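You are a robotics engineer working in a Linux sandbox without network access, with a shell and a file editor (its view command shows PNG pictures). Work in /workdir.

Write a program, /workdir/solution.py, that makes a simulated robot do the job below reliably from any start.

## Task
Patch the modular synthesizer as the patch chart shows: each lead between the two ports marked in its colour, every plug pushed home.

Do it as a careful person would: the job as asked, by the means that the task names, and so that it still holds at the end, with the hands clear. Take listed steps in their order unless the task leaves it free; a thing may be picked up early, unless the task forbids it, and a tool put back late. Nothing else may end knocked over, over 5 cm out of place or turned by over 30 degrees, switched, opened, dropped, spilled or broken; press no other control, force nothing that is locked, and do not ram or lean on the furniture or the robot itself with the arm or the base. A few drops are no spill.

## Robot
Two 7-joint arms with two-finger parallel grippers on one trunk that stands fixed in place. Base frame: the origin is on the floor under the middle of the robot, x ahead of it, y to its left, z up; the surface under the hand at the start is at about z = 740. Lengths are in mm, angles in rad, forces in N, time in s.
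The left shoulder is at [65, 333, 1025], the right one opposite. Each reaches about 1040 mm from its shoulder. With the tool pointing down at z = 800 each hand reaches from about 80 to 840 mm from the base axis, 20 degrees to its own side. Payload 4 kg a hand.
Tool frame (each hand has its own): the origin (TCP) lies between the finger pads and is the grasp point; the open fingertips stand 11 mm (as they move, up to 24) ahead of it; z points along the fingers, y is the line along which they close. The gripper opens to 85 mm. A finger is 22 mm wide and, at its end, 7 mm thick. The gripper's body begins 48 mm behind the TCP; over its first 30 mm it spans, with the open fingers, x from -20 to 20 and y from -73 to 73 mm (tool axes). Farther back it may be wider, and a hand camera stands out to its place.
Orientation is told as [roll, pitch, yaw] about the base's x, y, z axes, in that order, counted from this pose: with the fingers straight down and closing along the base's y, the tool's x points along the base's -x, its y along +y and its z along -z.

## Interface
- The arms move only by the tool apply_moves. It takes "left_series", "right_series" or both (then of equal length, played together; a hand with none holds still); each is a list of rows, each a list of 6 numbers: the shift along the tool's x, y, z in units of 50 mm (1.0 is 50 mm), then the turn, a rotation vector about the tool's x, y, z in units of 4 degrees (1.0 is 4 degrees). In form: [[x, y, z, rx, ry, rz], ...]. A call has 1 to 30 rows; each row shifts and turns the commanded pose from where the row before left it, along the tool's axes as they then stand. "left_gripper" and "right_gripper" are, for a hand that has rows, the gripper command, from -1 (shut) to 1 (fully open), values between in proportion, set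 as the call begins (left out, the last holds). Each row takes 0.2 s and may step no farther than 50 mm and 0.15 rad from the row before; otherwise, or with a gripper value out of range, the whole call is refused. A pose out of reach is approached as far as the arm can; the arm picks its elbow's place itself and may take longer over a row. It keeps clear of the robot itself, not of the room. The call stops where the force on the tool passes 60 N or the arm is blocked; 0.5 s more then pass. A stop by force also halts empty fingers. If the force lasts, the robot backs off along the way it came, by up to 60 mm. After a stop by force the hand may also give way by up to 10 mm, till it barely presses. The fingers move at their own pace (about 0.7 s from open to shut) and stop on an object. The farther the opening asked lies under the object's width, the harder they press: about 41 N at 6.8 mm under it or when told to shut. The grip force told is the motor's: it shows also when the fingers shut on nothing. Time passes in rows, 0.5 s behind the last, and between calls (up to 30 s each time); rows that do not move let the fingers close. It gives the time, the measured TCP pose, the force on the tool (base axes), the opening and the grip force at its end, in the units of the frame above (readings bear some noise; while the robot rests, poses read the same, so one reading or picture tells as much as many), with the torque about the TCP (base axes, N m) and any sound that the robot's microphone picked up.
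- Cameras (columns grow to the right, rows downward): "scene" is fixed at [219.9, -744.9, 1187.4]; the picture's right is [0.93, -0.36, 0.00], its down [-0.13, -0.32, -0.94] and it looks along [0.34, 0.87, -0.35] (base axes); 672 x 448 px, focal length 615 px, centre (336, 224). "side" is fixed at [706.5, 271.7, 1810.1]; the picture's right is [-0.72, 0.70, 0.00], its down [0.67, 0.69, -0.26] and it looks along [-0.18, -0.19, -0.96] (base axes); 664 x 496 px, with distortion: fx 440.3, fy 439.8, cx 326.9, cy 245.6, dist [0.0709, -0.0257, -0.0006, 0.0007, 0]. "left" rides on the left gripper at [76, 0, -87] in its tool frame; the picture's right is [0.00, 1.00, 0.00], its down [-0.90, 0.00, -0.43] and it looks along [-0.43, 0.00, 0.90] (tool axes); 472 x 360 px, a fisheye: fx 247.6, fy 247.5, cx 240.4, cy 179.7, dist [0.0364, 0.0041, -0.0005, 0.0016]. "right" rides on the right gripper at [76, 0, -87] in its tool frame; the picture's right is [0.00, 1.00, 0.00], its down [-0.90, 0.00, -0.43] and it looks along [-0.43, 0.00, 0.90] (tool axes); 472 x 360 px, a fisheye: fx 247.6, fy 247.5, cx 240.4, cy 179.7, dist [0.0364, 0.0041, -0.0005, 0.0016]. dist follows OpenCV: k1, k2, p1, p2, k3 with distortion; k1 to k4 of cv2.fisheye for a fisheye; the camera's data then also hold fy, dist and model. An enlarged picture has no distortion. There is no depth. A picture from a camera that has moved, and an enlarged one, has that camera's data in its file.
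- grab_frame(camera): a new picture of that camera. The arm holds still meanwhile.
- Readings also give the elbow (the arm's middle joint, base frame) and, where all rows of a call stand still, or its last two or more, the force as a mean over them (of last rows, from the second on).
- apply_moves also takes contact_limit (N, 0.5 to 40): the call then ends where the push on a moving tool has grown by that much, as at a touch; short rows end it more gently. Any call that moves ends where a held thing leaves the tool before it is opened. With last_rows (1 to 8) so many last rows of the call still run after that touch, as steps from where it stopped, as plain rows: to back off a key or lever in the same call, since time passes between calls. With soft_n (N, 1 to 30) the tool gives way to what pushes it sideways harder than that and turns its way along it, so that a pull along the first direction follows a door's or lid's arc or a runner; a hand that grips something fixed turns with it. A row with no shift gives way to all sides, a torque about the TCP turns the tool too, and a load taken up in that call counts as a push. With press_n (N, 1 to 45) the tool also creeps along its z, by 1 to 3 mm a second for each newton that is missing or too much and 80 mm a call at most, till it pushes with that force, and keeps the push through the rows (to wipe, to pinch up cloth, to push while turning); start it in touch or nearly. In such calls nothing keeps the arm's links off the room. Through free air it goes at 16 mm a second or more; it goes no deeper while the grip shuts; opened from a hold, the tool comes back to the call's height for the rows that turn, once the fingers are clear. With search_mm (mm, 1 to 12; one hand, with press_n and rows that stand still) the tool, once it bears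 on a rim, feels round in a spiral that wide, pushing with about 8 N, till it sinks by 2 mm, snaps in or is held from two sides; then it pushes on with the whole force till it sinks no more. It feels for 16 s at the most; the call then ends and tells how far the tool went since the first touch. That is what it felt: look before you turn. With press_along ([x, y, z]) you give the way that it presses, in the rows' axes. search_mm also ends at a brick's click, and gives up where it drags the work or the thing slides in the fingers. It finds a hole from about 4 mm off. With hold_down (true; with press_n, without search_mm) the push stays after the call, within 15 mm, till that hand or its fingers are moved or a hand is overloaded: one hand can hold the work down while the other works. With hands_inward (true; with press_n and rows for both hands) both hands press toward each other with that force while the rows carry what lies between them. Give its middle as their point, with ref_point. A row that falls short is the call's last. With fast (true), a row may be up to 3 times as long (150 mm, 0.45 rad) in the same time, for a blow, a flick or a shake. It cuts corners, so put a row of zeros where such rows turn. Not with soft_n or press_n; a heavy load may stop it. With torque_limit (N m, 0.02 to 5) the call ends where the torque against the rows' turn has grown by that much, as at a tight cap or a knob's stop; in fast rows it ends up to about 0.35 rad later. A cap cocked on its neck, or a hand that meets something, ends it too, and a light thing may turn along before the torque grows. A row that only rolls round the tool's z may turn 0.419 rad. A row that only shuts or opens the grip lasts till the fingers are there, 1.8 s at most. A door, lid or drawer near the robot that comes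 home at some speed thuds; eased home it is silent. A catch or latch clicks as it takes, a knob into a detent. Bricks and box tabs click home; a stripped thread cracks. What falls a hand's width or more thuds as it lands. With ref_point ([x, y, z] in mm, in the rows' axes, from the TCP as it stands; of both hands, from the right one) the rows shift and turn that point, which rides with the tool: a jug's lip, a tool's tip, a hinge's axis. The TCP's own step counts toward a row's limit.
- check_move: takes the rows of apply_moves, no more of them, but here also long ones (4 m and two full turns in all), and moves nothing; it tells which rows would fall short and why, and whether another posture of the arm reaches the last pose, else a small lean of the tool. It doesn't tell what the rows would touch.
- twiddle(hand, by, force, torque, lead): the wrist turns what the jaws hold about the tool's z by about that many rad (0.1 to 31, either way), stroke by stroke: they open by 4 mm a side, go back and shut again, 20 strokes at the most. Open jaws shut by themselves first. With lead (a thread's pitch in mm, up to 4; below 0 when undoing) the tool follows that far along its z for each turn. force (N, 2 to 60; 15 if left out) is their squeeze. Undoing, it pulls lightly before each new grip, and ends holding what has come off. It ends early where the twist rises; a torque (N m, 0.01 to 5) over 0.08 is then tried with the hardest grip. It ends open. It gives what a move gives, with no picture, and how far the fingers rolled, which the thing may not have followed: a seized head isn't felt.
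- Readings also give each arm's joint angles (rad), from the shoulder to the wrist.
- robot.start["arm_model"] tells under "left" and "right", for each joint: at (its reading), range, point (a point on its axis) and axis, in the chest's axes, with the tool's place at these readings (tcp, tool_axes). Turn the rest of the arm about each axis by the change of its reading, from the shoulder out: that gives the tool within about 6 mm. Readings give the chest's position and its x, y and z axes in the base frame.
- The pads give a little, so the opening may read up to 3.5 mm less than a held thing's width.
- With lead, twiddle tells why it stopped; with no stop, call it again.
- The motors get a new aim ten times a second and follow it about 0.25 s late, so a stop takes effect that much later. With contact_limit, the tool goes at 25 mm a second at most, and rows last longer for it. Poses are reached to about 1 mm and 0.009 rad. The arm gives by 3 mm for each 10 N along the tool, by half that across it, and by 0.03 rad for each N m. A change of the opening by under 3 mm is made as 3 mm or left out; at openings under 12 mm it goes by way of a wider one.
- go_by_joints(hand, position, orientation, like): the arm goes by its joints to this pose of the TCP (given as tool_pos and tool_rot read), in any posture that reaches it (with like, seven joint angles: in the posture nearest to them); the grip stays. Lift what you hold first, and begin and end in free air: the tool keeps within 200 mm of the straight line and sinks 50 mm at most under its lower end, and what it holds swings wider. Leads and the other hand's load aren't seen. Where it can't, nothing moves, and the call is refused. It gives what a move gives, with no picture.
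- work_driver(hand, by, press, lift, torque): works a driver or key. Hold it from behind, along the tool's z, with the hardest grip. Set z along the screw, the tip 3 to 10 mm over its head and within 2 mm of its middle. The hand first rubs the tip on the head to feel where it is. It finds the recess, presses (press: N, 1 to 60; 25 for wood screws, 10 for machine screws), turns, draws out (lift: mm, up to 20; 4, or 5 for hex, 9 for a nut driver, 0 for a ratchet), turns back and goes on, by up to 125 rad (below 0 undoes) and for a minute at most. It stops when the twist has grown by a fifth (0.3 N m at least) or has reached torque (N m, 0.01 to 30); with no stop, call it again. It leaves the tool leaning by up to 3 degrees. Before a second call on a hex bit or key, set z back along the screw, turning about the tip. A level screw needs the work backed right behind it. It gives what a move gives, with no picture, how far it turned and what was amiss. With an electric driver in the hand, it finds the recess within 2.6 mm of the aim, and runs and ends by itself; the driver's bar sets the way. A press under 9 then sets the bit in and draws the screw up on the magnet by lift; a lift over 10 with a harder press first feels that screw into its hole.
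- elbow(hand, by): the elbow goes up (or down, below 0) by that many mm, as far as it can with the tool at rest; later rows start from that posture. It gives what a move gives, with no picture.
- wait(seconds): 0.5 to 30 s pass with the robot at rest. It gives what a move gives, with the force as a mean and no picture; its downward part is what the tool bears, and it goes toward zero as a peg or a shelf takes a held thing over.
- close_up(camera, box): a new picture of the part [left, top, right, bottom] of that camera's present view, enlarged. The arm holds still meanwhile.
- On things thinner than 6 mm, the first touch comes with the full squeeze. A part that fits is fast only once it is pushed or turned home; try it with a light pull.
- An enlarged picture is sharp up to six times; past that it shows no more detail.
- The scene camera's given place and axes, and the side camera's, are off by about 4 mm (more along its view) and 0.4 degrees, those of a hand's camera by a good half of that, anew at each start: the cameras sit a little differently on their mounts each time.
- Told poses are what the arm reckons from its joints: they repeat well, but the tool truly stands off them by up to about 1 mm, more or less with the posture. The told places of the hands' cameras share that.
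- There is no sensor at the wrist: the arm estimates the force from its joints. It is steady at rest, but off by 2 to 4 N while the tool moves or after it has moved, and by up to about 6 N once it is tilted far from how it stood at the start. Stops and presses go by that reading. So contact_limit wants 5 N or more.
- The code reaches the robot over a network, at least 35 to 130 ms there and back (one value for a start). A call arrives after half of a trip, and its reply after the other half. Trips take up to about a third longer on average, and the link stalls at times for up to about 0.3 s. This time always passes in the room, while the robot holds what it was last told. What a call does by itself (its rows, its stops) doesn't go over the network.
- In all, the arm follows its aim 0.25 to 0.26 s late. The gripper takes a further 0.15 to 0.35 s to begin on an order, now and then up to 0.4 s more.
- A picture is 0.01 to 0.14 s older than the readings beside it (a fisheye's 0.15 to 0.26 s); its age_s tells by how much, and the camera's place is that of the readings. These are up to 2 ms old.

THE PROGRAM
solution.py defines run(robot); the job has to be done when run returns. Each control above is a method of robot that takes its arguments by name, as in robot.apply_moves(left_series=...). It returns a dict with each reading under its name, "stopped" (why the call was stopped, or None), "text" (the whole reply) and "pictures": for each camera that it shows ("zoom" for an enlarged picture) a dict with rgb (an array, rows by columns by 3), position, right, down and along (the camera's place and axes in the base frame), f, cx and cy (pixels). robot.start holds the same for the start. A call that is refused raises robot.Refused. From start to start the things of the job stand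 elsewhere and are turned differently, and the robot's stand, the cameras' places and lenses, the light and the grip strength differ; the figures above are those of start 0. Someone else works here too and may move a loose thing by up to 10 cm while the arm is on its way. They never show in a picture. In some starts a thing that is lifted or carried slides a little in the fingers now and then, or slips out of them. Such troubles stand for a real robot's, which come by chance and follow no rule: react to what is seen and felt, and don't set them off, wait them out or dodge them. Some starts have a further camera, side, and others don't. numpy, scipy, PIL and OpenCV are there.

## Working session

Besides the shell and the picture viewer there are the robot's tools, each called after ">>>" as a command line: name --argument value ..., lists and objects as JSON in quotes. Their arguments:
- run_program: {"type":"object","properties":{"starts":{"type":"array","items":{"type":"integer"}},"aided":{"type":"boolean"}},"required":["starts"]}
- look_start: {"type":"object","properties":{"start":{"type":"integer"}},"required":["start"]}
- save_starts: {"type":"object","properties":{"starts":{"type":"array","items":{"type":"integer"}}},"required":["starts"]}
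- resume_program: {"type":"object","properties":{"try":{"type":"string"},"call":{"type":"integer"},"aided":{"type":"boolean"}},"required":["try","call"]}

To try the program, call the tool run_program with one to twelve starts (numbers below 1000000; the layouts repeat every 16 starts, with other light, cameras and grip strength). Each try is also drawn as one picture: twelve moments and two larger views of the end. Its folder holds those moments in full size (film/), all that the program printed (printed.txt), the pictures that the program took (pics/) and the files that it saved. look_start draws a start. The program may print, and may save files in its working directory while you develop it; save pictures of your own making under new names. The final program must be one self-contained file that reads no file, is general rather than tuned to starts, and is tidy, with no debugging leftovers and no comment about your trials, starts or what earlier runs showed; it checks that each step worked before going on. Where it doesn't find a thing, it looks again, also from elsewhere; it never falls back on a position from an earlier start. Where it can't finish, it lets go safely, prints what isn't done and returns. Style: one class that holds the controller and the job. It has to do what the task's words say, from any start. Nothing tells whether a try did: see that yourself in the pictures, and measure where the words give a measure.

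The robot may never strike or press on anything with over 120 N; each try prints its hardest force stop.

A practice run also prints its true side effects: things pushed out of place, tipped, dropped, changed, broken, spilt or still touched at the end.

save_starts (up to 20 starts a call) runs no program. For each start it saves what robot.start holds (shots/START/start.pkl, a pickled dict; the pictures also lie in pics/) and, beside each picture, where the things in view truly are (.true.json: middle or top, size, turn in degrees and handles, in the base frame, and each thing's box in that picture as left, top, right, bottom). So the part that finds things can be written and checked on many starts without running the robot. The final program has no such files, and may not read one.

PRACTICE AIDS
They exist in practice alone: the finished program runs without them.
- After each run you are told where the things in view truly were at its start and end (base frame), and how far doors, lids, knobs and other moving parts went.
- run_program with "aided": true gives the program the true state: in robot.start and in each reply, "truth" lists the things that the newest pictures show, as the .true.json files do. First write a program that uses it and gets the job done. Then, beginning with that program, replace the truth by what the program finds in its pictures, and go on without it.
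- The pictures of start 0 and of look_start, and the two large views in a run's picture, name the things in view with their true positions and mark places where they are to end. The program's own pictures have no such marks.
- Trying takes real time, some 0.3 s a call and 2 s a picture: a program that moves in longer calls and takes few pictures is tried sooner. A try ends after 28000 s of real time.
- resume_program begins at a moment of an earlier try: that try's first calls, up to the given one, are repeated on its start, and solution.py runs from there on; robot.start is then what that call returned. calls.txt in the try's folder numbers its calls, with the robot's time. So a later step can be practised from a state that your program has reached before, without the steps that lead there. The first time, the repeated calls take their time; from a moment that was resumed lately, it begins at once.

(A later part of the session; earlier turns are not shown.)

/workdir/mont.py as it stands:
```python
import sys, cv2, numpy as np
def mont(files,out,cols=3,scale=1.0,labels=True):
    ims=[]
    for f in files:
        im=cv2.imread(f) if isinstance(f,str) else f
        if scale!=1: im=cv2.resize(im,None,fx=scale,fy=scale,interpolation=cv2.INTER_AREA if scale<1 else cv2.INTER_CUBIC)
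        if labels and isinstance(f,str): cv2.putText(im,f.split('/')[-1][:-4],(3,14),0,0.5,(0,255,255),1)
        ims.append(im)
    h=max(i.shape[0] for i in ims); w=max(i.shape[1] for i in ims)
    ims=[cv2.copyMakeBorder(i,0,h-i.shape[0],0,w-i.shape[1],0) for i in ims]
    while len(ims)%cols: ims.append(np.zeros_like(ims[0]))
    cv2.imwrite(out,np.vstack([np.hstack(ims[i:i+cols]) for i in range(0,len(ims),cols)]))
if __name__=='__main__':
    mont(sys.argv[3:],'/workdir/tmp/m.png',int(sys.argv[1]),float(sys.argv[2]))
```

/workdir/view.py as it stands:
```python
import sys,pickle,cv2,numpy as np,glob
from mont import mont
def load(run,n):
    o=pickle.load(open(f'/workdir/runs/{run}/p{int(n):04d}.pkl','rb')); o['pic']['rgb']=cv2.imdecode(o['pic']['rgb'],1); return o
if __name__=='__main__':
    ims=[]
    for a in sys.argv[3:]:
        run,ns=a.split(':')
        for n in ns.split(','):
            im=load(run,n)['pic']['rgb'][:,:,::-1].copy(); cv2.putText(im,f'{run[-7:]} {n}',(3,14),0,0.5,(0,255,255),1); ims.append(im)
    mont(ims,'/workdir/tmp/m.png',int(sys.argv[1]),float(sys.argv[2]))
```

```bash
cd /workdir && awk '/STEP blue/{f=1} f{print; n++} n>48{exit}' runs/023_start54/log.txt | cut -c1-250
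```

```text
## STEP blue {'left': None, 'right': None}
197 t402 go_by |r n0 [576.4  46.4 924.4] w19.6 F[-0. -2. -0.] q[ 1.   0.6  0.3  2.  -0.2 -0.4 -0.1] el[ 202. -139. 1372.] 
198 t406 go_by |r n0 [549.2 -19.5 955.6] w19.6 F[-3. -1.  1.] q[ 0.7  0.4  0.4  2.2  0.9 -0.6 -0.7] el[ 204. -215. 1403.] 
199 t408 go_by |r n0 [526.9 -76.7 981.7] w19.6 F[-1. -0.  1.] q[ 0.4  0.4  0.4  2.2  1.5 -0.8 -0.8] el[ 206. -268. 1415.] 
200 t413 go_by |r n0 [ 450.3 -265.  1070.6] w19.6 F[-0. -2. -2.] q[ 1.   0.3  1.3  1.6  2.7 -1.5 -1.4] el[ 145. -224. 1423.] 
201 t423 go_by |l n0 [ 614.7  338.  1029.6] w19.6 F[0. 2. 1.] q[ 0.3  0.7  0.6  1.1  2.8 -1.5  2. ] el[ 311.  262. 1356.] 
202 t424 apply |l n6 [615.7 337.6 866.4] w19.6 F[-0.  2.  1.] q[ 0.3  0.8  0.6  1.4  2.7 -1.1  2. ] el[ 350.  249. 1319.] 
203 close_up {'camera': 'left', 'box': [141, 62, 321, 232]}
## TROUBLE the blue lead is no longer where it was
## STEP blue {'left': None, 'right': None}
204 t427 apply |l n10 [ 614.2  338.5 1030.4] w19.6 F[ 0. -1.  0.] q[ 0.3  0.6  0.6  1.1  2.8 -1.5  2. ] el[ 308.  265. 1358.] 
205 t438 go_by |l n0 [ 450.   318.1 1070.3] w19.6 F[-0.  1. -1.] q[ 0.8  0.3  1.3  1.6  2.7 -1.5 -1.2] el[ 161.  235. 1422.] 
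206 t440 go_by |l n0 [ 631.8  358.6 1019.5] w19.6 F[-1.  0.  2.] q[ 0.2  0.7  0.7  1.   2.7 -1.5 -1.3] el[ 332.  269. 1340.] 
207 grab_frame {'camera': 'left'}
## lying blue 290 0.67 [473.7 475.2 744.5] err [ 3.2  0.3 -0.5] tilt 90; 0.63 [804.2 490.1 744.5] err [ 2.6  1.4 -0.5] tilt 89;
208 close_up {'camera': 'left', 'box': [276, 138, 387, 235]}
## lying blue 60 0.91 [471.2 476.2 744.5] err [ 0.7  1.2 -0.5] tilt 90;
209 t445 go_by |l n0 [ 494.4  437.1 1031.9] w21.2 F[ 16. -37.   7.] q[ 0.4  0.4  1.   1.5  2.8 -1.4 -2.5] el[ 233.  258. 1401.] 
210 t446 apply |l n6 [ 491.1  440.5 1024.1] w22.0 F[ 1. -0. -1.] q[ 0.5  0.4  1.   1.6  2.8 -1.3 -2.5] el[ 229.  250. 1402.] stops so far: 1, the hardest at 60 N / stopped in row 3 (left hand): the force on the tool passed its limit at 60 N (the read
## TROUBLE a move was stopped: stopped in row 3 (left hand): the force on the tool passed its limit at 60 N (the readings are from after the stop); the commanded pose is now the measured one
## STEP blue {'left': None, 'right': None}
211 t448 apply |l n3 [ 492.5  435.7 1028.2] w22.0 F[ 0. -1. -2.] q[ 0.4  0.4  1.   1.6  2.8 -1.3 -2.5] el[ 229.  259. 1404.] stops so far: 2, the hardest at 60 N / stopped in row 3 (left hand): the arm was blocked (hand on something outside); the com
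## TROUBLE a move was stopped: stopped in row 3 (left hand): the arm was blocked (hand on something outside); the commanded pose is now the measured one
## STEP blue {'left': None, 'right': None}
212 t452 go_by |l n0 [ 449.7  317.9 1070. ] w22.0 F[-1.  1.  1.] q[ 0.8  0.3  1.3  1.6  2.7 -1.5 -1.3] el[ 160.  237. 1423.] stops so far: 2, the hardest at 60 N
213 t454 go_by |l n0 [ 631.3  358.3 1019.2] w22.0 F[ 1. -1.  0.] q[ 0.3  0.7  0.7  1.   2.7 -1.5 -1.3] el[ 331.  267. 1341.] stops so far: 2, the hardest at 60 N
214 grab_frame {'camera': 'left'}
## lying blue 290 0.70 [473.3 475.1 744.5] err [ 2.8  0.1 -0.5] tilt 90; 0.64 [803.5 489.7 744.5] err [ 2.   0.9 -0.5] tilt 89;
215 close_up {'camera': 'left', 'box': [276, 137, 387, 234]}
## lying blue 60 0.91 [471.1 476.1 744.5] err [ 0.6  1.2 -0.5] tilt 90;
216 t459 go_by |l n0 [ 494.8  437.2 1032.3] w21.2 F[ 19. -38.   7.] q[ 0.4  0.5  1.   1.5  2.8 -1.4 -2.5] el[ 234.  257. 1401.] stops so far: 2, the hardest at 60 N
217 t460 apply |l n6 [ 493.3  439.1 1027.5] w22.0 F[ 0. -1. -2.] q[ 0.5  0.4  1.   1.6  2.8 -1.3 -2.5] el[ 230.  252. 1402.] stops so far: 3, the hardest at 60 N / stopped in row 2 (left hand): the force on the tool passed its limit at 60 N (the read
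## TROUBLE a move was stopped: stopped in row 2 (left hand): the force on the tool passed its limit at 60 N (the readings are from after the stop); the commanded pose is now the measured one
## STEP blue {'left': None, 'right': None}
218 t462 apply |l n3 [ 493.5  436.9 1030.8] w22.0 F[-0. -2.  1.] q[ 0.5  0.4  1.   1.5  2.8 -1.3 -2.5] el[ 229.  256. 1403.] stops so far: 4, the hardest at 60 N / stopped in row 3 (left hand): the arm was blocked (hand on something outside); the com
## TROUBLE a move was stopped: stopped in row 3 (left hand): the arm was blocked (hand on something outside); the commanded pose is now the measured one
## STEP blue {'left': None, 'right': None}
219 t466 go_by |l n0 [ 449.9  318.2 1070.5] w22.0 F[-1.  1. -1.] q[ 0.8  0.3  1.3  1.6  2.7 -1.5 -1.3] el[ 159.  237. 1423.] stops so far: 4, the hardest at 60 N
220 t468 go_by |l n0 [ 631.7  358.4 1019.3] w22.0 F[ 0. -0. -0.] q[ 0.2  0.7  0.7  1.   2.7 -1.5 -1.3] el[ 331.  269. 1341.] stops so far: 4, the hardest at 60 N
221 grab_frame {'camera': 'left'}
## lying blue 290 0.67 [473.4 474.6 744.5] err [ 2.9 -0.3 -0.5] tilt 90; 0.64 [803.6 489.2 744.5] err [ 2.   0.4 -0.5] tilt 89;
222 close_up {'camera': 'left', 'box': [277, 138, 387, 234]}
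## lying blue 60 0.91 [471.5 475.8 744.5] err [ 1.   0.8 -0.5] tilt 90;
223 t473 go_by |l n0 [ 494.3  437.3 1032.1] w21.2 F[ 16. -37.   6.] q[ 0.4  0.4  1.   1.5  2.8 -1.4 -2.5] el[ 233.  258. 1402.] stops so far: 4, the hardest at 60 N
224 t474 apply |l n6 [ 490.5  441.7 1022.9] w22.0 F[-1. -1.  1.] q[ 0.5  0.4  1.   1.6  2.8 -1.3 -2.5] el[ 228.  248. 1402.] stops so far: 5, the hardest at 60 N / stopped in row 2 (left hand): the force on the tool passed its limit at 60 N (the read
## TROUBLE a move was stopped: stopped in row 2 (left hand): the force on the tool passed its limit at 60 N (the readings are from after the stop); the commanded pose is now the measured one
## STEP blue {'left': None, 'right': None}
225 t476 apply |l n3 [ 491.8  435.7 1028.2] w22.0 F[-1. -1. -1.] q[ 0.4  0.4  1.   1.6  2.8 -1.3 -2.5] el[ 228.  259. 1404.] stops so far: 6, the hardest at 60 N / stopped in row 3 (left hand): the arm was blocked (hand on something outside); the com
## TROUBLE a move was stopped: stopped in row 3 (left hand): the arm was blocked (hand on something outside); the commanded pose is now the measured one
```

View /workdir/runs/023_start54/film.png

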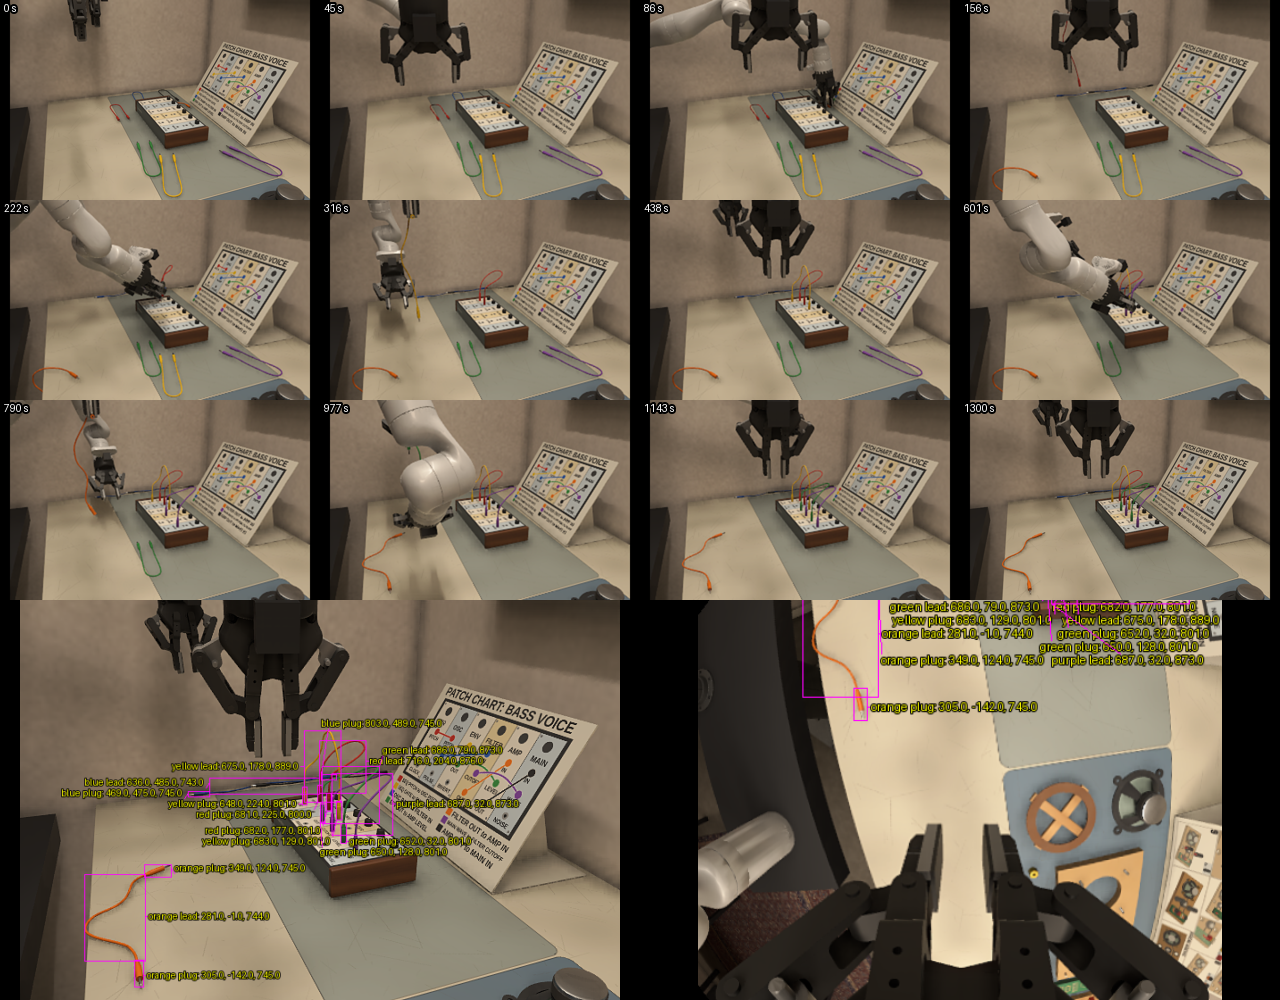

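```bash
cd /workdir && cat > tmp/tr.py <<'E'
import sys,glob,pickle,numpy as np
run=sys.argv[1]; cols=sys.argv[2].split(','); lo,hi=int(sys.argv[3]),int(sys.argv[4]); last={}
for f in sorted(glob.glob(f'/workdir/runs/{run}/p*.pkl')):
    n=int(f[-8:-4])
    if not lo<=n<=hi: continue
    o=pickle.load(open(f,'rb'))
    for c in cols:
        P=sorted([tuple(int(v) for v in t['centre'])+(t.get('tilt'),) for t in o['truth'] or [] if t['name']==c+' plug'])
        if P and P!=last.get(c): print(n,c,P); last[c]=P
E
python3 tmp/tr.py 023_start54 blue,black,orange 0 210; grep -n "STEP\|TROUBLE" runs/023_start54/log.txt | head -3;  awk '/## order/{f=1} f{print; n++} n>32{exit}' runs/023_start54/log.txt | cut -c1-130
```

```text
3 blue [(614, 335, 744, 90), (654, 330, 744, 90)]
3 orange [(776, 226, 744, 90), (816, 229, 744, 90)]
63 blue [(468, 478, 745, 88), (805, 483, 745, 85)]
63 orange [(234, -17, 537, 27), (319, -101, 745, 93)]
75 blue [(469, 475, 745, 90), (803, 489, 745, 89)]
81:## STEP red {'left': None, 'right': None}
94:## STEP red {'left': 'across', 'right': None}
106:## STEP red {'left': 'across', 'right': 'upright'}
## order ['red', 'yellow', 'blue', 'purple', 'orange', 'green', 'black'] {'red': [(0, 0), (1, 0)], 'yellow': [(0, 1), (2, 0)], 'bl
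35 t66 go_by |r n0 [ 449.6 -265.1 1069.7] w85.2 F[ 1. -1. -1.] q[ 1.   0.3  1.3  1.6  2.7 -1.4 -1.4] el[ 144. -224. 1423.] 
36 t75 go_by |l n0 [ 776.   229.1 1029.7] w85.2 F[-2.  2. -1.] q[ 0.3  0.9  0.5  0.6  2.7 -1.5  1.5] el[ 382.  244. 1282.] 
37 t77 apply |l n6 [774.3 229.5 866.4] w21.2 F[2. 1. 0.] q[ 0.3  1.1  0.5  0.6  2.6 -1.4  1.5] el[ 428.  233. 1204.] 
38 close_up {'camera': 'left', 'box': [140, 65, 320, 223]}
## lying orange 60 0.90 [776.  226.5 744.5] err [ 0.1 -1.   0.5] tilt 90; 0.90 [815.6 229.2 744.5] err [-0.3 -1.3  0.5] tilt 90;
39 t78 apply |l n2 [810.5 229.  866. ] w21.2 F[0. 2. 0.] q[ 0.3  1.1  0.6  0.6  2.6 -1.3  1.5] el[ 433.  235. 1195.] 
40 close_up {'camera': 'left', 'box': [128, 64, 308, 225]}
## lying orange 20 0.91 [815.5 228.2 744.5] err [-0.4 -2.3  0.5] tilt 90;
41 t80 apply |l n6 [812.4 229.2 774.4] w21.2 F[-1.  0.  1.] q[ 0.3  1.3  0.5  0.6  2.6 -1.2  1.6] el[ 451.  233. 1145.] 
42 t83 apply |l n12 [812.2 229.2 767.1] w21.2 F[0. 1. 2.] q[ 0.3  1.3  0.5  0.6  2.6 -1.2  1.6] el[ 452.  233. 1141.] stopped in r
43 t85 apply |l n12 [812.3 229.3 767.1] w21.2 F[-1. -0.  2.] q[ 0.3  1.3  0.5  0.6  2.6 -1.2  1.6] el[ 452.  232. 1141.] stopped i
44 t86 apply |l n2 [812.5 229.4 767.2] w21.2 F[-0. -0.  1.] q[ 0.3  1.3  0.5  0.6  2.6 -1.2  1.6] el[ 452.  232. 1142.] 
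45 t87 apply |l n1 [812.5 229.4 767.1] w8.8 F[-0. -0.  0.] q[ 0.3  1.3  0.5  0.6  2.6 -1.2  1.6] el[ 452.  232. 1142.] 
46 t89 apply |l n7 [810.9 229.  816. ] w8.8 F[ 2.  2. -2.] q[ 0.3  1.2  0.6  0.5  2.6 -1.3  1.5] el[ 447.  236. 1160.] 
47 t93 apply |l n16 [ 811.6  227.6 1165.1] w8.8 F[ 0.  0. -1.] q[ 0.3  0.8  0.6  0.6  2.6 -1.3  1.5] el[ 340.  247. 1327.] 
48 t96 go_by |l n0 [ 419.8  228.8 1164.7] w8.8 F[-1.  2. -1.] q[ 1.2  0.3  1.3  1.3  2.9 -1.7  1.5] el[ 109.  230. 1431.] 
49 t107 go_by |l n0 [ 399.4   85.1 1164.9] w8.8 F[2. 1. 1.] q[ 1.3  0.3  1.   1.2  2.8 -1.8 -1.9] el[ 109.  190. 1419.] 
50 t109 go_by |l n0 [ 344.9  -60.6 1090. ] w8.8 F[ 2.  1. -0.] q[ 1.4  0.5  0.8  1.2  2.8 -1.6 -2.2] el[  97.  133. 1395.] 
51 t111 go_by |l n0 [345.2  39.6 939.4] w8.8 F[ 0.  0. -1.] q[ 1.5  0.5  1.   1.8  2.7 -1.1 -1.9] el[  86.  136. 1398.] 
52 t114 go_by |l n0 [345.3 140.2 790.2] w8.8 F[ 1. -0.  2.] q[ 1.1  0.6  0.8  2.2  2.3 -0.6 -1.3] el[ 172.   99. 1359.] 
53 t117 apply |l n12 [345.1 139.8 771.7] w8.8 F[-1.  2. -0.] q[ 1.1  0.7  0.7  2.2  2.3 -0.6 -1.3] el[ 186.   93. 1349.] 
54 t119 apply |l n12 [345.2 139.9 767.5] w8.8 F[ 0. -0.  1.] q[ 1.1  0.7  0.7  2.2  2.2 -0.6 -1.3] el[ 190.   91. 1346.] stopped i
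55 t120 wait 
56 t121 apply |l n12 [345.1 139.8 767.5] w8.8 F[-0. -0.  2.] q[ 1.1  0.7  0.7  2.2  2.2 -0.6 -1.3] el[ 190.   91. 1346.] stopped i
57 t123 wait 
58 t124 apply |l n2 [345.3 139.6 769.6] w8.8 F[-0.  2.  1.] q[ 1.1  0.7  0.7  2.2  2.2 -0.6 -1.3] el[ 188.   92. 1347.] 
59 t125 apply |l n1 [344.9 140.1 769.3] w20.8 F[-1.  2. -1.] q[ 1.1  0.7  0.7  2.2  2.2 -0.6 -1.3] el[ 189.   92. 1347.] 
60 t129 apply |l n15 [ 344.2  141.4 1030. ] w20.8 F[-1. -0. -1.] q[ 1.7  0.2  1.3  1.8  3.  -1.3 -1.9] el[  62.  245. 1437.] MARGI
## STEP red {'left': None, 'right': None}
61 t140 go_by |l n0 [ 501.5  207.9 1029.7] w20.8 F[-2.  0. -0.] q[ 0.9  0.5  0.9  1.5  2.8 -1.4  1.6] el[ 194.  188. 1398.] 
62 t142 apply |l n6 [502.  208.3 866.4] w20.8 F[-1.  0.  0.] q[ 0.8  0.7  0.8  1.8  2.6 -1.   1.8] el[ 250.  148. 1353.] 
63 close_up {'camera': 'left', 'box': [153, 70, 331, 227]}
```

View /workdir/runs/023_start52/film.png

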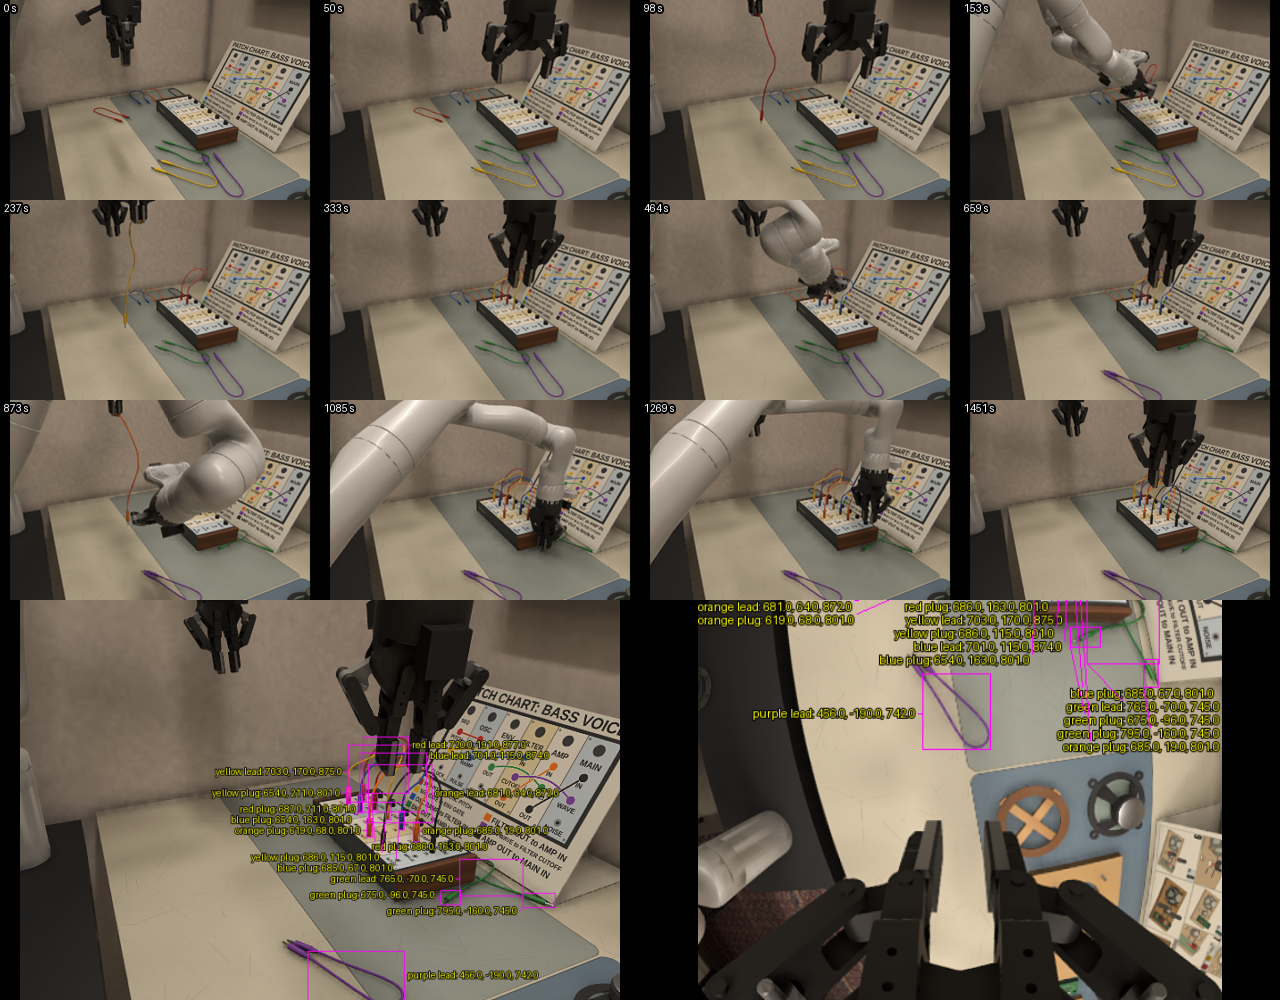

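```bash
cd /workdir && awk '/STEP purple/{f=1} f{print; n++} n>42{exit}' runs/023_start52/log.txt | cut -c1-150; python3 tmp/tr.py 023_start52 green 0 700;  python3 tmp/tr.py 023_start54 orange 60 700
```

```text
## STEP purple {'left': None, 'right': None}
239 t461 go_by |r n0 [576.8  -3.7 928.7] w19.9 F[-0. -0.  0.] q[ 0.9  0.5  0.3  2.1 -0.  -0.4 -0.2] el[ 206. -167. 1384.] 
240 t464 go_by |r n0 [549.5 -59.5 958.2] w19.9 F[ 0. -1. -0.] q[ 0.6  0.4  0.4  2.2  0.9 -0.6 -0.6] el[ 205. -239. 1409.] 
241 t467 go_by |r n0 [ 526.3 -107.   984.2] w19.9 F[ 1. -0. -2.] q[ 0.3  0.4  0.4  2.2  1.5 -0.9 -0.8] el[ 206. -283. 1417.] 
242 t471 go_by |r n0 [ 449.8 -264.6 1069.7] w19.9 F[ 0. -0.  1.] q[ 1.   0.3  1.3  1.6  2.7 -1.5 -1.4] el[ 145. -223. 1423.] 
243 t479 go_by |r n0 [ 582.8 -118.3 1029.8] w19.9 F[ 0. -0.  0.] q[ 0.7  0.7  0.6  1.   2.8 -1.5  1.3] el[ 272. -168. 1351.] 
244 t481 apply |r n6 [ 582.  -118.7  866.4] w19.9 F[ 0. -1.  1.] q[ 0.7  0.8  0.6  1.3  2.7 -1.1  1.4] el[ 301. -141. 1314.] 
245 close_up {'camera': 'right', 'box': [139, 59, 323, 233]}
## lying purple 60 0.90 [ 621.7 -121.8  744.8] no truth; 0.82 [ 582.  -115.1  744.8] no truth;
246 t482 apply |r n2 [ 622.2 -121.9  866.4] w19.9 F[ 1. -0.  0.] q[ 0.6  0.9  0.6  1.2  2.7 -1.2  1.3] el[ 330. -145. 1289.] 
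247 close_up {'camera': 'right', 'box': [140, 59, 324, 233]}
## lying purple 20 0.90 [ 621.8 -122.7  744.8] no truth;
248 t484 apply |r n6 [ 621.6 -122.9  774.7] w19.9 F[1. 0. 2.] q[ 0.6  1.   0.5  1.3  2.6 -1.   1.4] el[ 355. -132. 1250.] 
249 t486 apply |r n12 [ 622.2 -122.8  770.1] w19.9 F[ 1. -0.  4.] q[ 0.6  1.   0.5  1.3  2.6 -1.   1.4] el[ 357. -131. 1247.] stopped in row 7 (right 
250 t488 apply |r n12 [ 622.3 -122.9  770. ] w19.9 F[ 1. -0.  3.] q[ 0.6  1.   0.5  1.3  2.6 -1.   1.4] el[ 357. -131. 1247.] stopped in row 5 (right 
251 t489 apply |r n2 [ 622.  -122.8  771.5] w19.9 F[1. 0. 1.] q[ 0.6  1.   0.5  1.3  2.6 -1.   1.4] el[ 356. -131. 1248.] 
252 t490 apply |r n1 [ 622.8 -122.5  774.6] w0.0 F[ 0. -0.  6.] q[ 0.6  1.   0.5  1.3  2.6 -1.   1.4] el[ 354. -131. 1250.] 
253 t492 apply |r n1 [ 622.7 -122.5  774.7] w19.9 F[1. 1. 1.] q[ 0.6  1.   0.5  1.3  2.6 -1.   1.4] el[ 355. -131. 1250.] 
## TROUBLE the purple plug on the table was missed
## STEP purple {'left': None, 'right': None}
254 t493 apply |r n3 [ 621.2 -122.1  813.1] w19.9 F[ 1. -0.  0.] q[ 0.6  0.9  0.6  1.2  2.6 -1.1  1.4] el[ 342. -136. 1270.] 
255 t496 apply |r n13 [ 622.3 -122.4 1031. ] w19.9 F[ 0. -1.  0.] q[ 0.6  0.8  0.6  0.8  2.7 -1.6  1.3] el[ 314. -172. 1321.] 
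256 t504 go_by |r n0 [ 450.  -264.5 1069.9] w19.9 F[ 2. -1.  1.] q[ 1.   0.3  1.3  1.6  2.7 -1.4 -1.4] el[ 144. -223. 1423.] 
257 t507 go_by |l n0 [ 633.3  344.  1019.9] w19.5 F[-2. -1.  2.] q[ 0.3  0.7  0.7  1.   2.7 -1.5 -1.3] el[ 330.  263. 1341.] 
258 grab_frame {'camera': 'left'}
259 t509 go_by |l n0 [ 449.9  303.4 1069.2] w19.5 F[ 1. -4. -0.] q[ 0.9  0.3  1.3  1.6  2.7 -1.5 -1.3] el[ 157.  233. 1423.] 
260 t512 go_by |r n0 [ 633.8 -176.5 1019.3] w19.9 F[-0.  0.  1.] q[ 0.5  0.8  0.6  0.9  2.7 -1.6 -1.6] el[ 321. -190. 1324.] 
261 grab_frame {'camera': 'right'}
## lying purple 290 0.73 [ 612.5 -132.5  744.8] no truth; 0.57 [ 571.4 -144.2  744.8] no truth;
262 close_up {'camera': 'right', 'box': [162, 29, 289, 149]}
## lying purple 60 0.93 [ 605.4 -132.1  744.8] no truth; 0.75 [ 581.3 -130.9  744.8] no truth;
263 t521 go_by |r n0 [ 581.7 -131.3 1030.2] w19.9 F[1. 1. 1.] q[ 0.7  0.7  0.7  1.1  2.8 -1.5  1. ] el[ 270. -173. 1354.] 
264 t522 apply |r n6 [ 580.7 -131.5  866. ] w19.9 F[-1. -0.  2.] q[ 0.7  0.8  0.6  1.4  2.7 -1.1  1.1] el[ 300. -143. 1315.] 
265 close_up {'camera': 'right', 'box': [129, 43, 340, 245]}
## TROUBLE the purple lead is no longer where it was
## STEP purple {'left': None, 'right': None}
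266 t525 apply |r n10 [ 580.9 -130.  1030.5] w19.9 F[ 0. -0. -1.] q[ 0.7  0.7  0.6  1.1  2.8 -1.5  1. ] el[ 269. -172. 1354.] 
267 t533 go_by |r n0 [ 449.9 -264.6 1070. ] w19.9 F[ 2.  0. -1.] q[ 1.   0.3  1.3  1.6  2.7 -1.4 -1.4] el[ 144. -222. 1423.] 
268 t535 go_by |l n0 [ 633.2  344.5 1019.8] w19.5 F[-0. -1.  0.] q[ 0.3  0.7  0.7  1.   2.7 -1.5 -1.3] el[ 331.  263. 1340.] 
269 grab_frame {'camera': 'left'}
270 t538 go_by |l n0 [ 449.9  303.1 1070.2] w19.5 F[ 0. -1.  2.] q[ 0.9  0.3  1.3  1.6  2.7 -1.5 -1.3] el[ 154.  233. 1424.] 
271 t540 go_by |r n0 [ 633.3 -176.2 1019.8] w19.9 F[ 0. -1.  1.] q[ 0.5  0.8  0.6  0.9  2.7 -1.6 -1.6] el[ 320. -190. 1325.] 
272 grab_frame {'camera': 'right'}
3 green [(495, -10, 744, 90), (528, 13, 744, 90)]
258 green [(517, -14, 745, 90), (525, -9, 745, 91)]
261 green [(507, -7, 745, 90), (511, 4, 744, 90)]
262 green [(506, -5, 745, 87), (511, 4, 745, 90)]
265 green [(551, 56, 746, 91), (564, 67, 745, 90)]
269 green [(460, -14, 745, 90), (586, 67, 748, 88)]
272 green [(520, -171, 745, 90), (586, 30, 745, 89)]
273 green [(530, -175, 745, 91), (576, 30, 745, 90)]
276 green [(581, -73, 746, 85), (750, -189, 745, 85)]
286 green [(629, -104, 745, 89), (805, -188, 748, 92)]
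289 green [(682, -96, 745, 90), (800, -187, 748, 86)]
290 green [(672, -80, 745, 87), (789, -186, 745, 90)]
293 green [(669, -85, 745, 90), (797, -161, 744, 90)]
476 green [(671, -83, 744, 90), (796, -161, 745, 90)]
494 green [(675, -96, 745, 90), (795, -160, 745, 90)]
63 orange [(234, -17, 537, 27), (319, -101, 745, 93)]
333 orange [(381, -5, 882, 28), (400, -85, 1145, 93)]
337 orange [(381, -5, 882, 28), (400, -85, 1144, 93)]
341 orange [(381, -5, 882, 28), (400, -86, 1144, 93)]
343 orange [(381, -5, 882, 28), (400, -85, 1144, 93)]
374 orange [(305, -142, 745, 88), (424, -88, 745, 90)]
386 orange [(391, -6, 879, 28), (400, -86, 1144, 88)]
390 orange [(391, -6, 879, 28), (400, -85, 1144, 88)]
392 orange [(391, -6, 879, 28), (400, -86, 1144, 88)]
400 orange [(391, -6, 879, 28), (400, -85, 1144, 88)]
402 orange [(391, -6, 879, 28), (401, -86, 1144, 88)]
404 orange [(391, -6, 879, 28), (400, -86, 1144, 88)]
430 orange [(349, -139, 744, 90), (389, 107, 745, 90)]
442 orange [(387, -8, 880, 28), (400, -87, 1143, 90)]
444 orange [(387, -8, 880, 28), (400, -87, 1144, 90)]
476 orange [(305, -142, 745, 90), (349, 124, 745, 90)]
```

```bash
cd /workdir && python3 view.py 3 0.9 023_start52:245,261,262,265,272,276,286,290,293
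```

```text
(no output)
```

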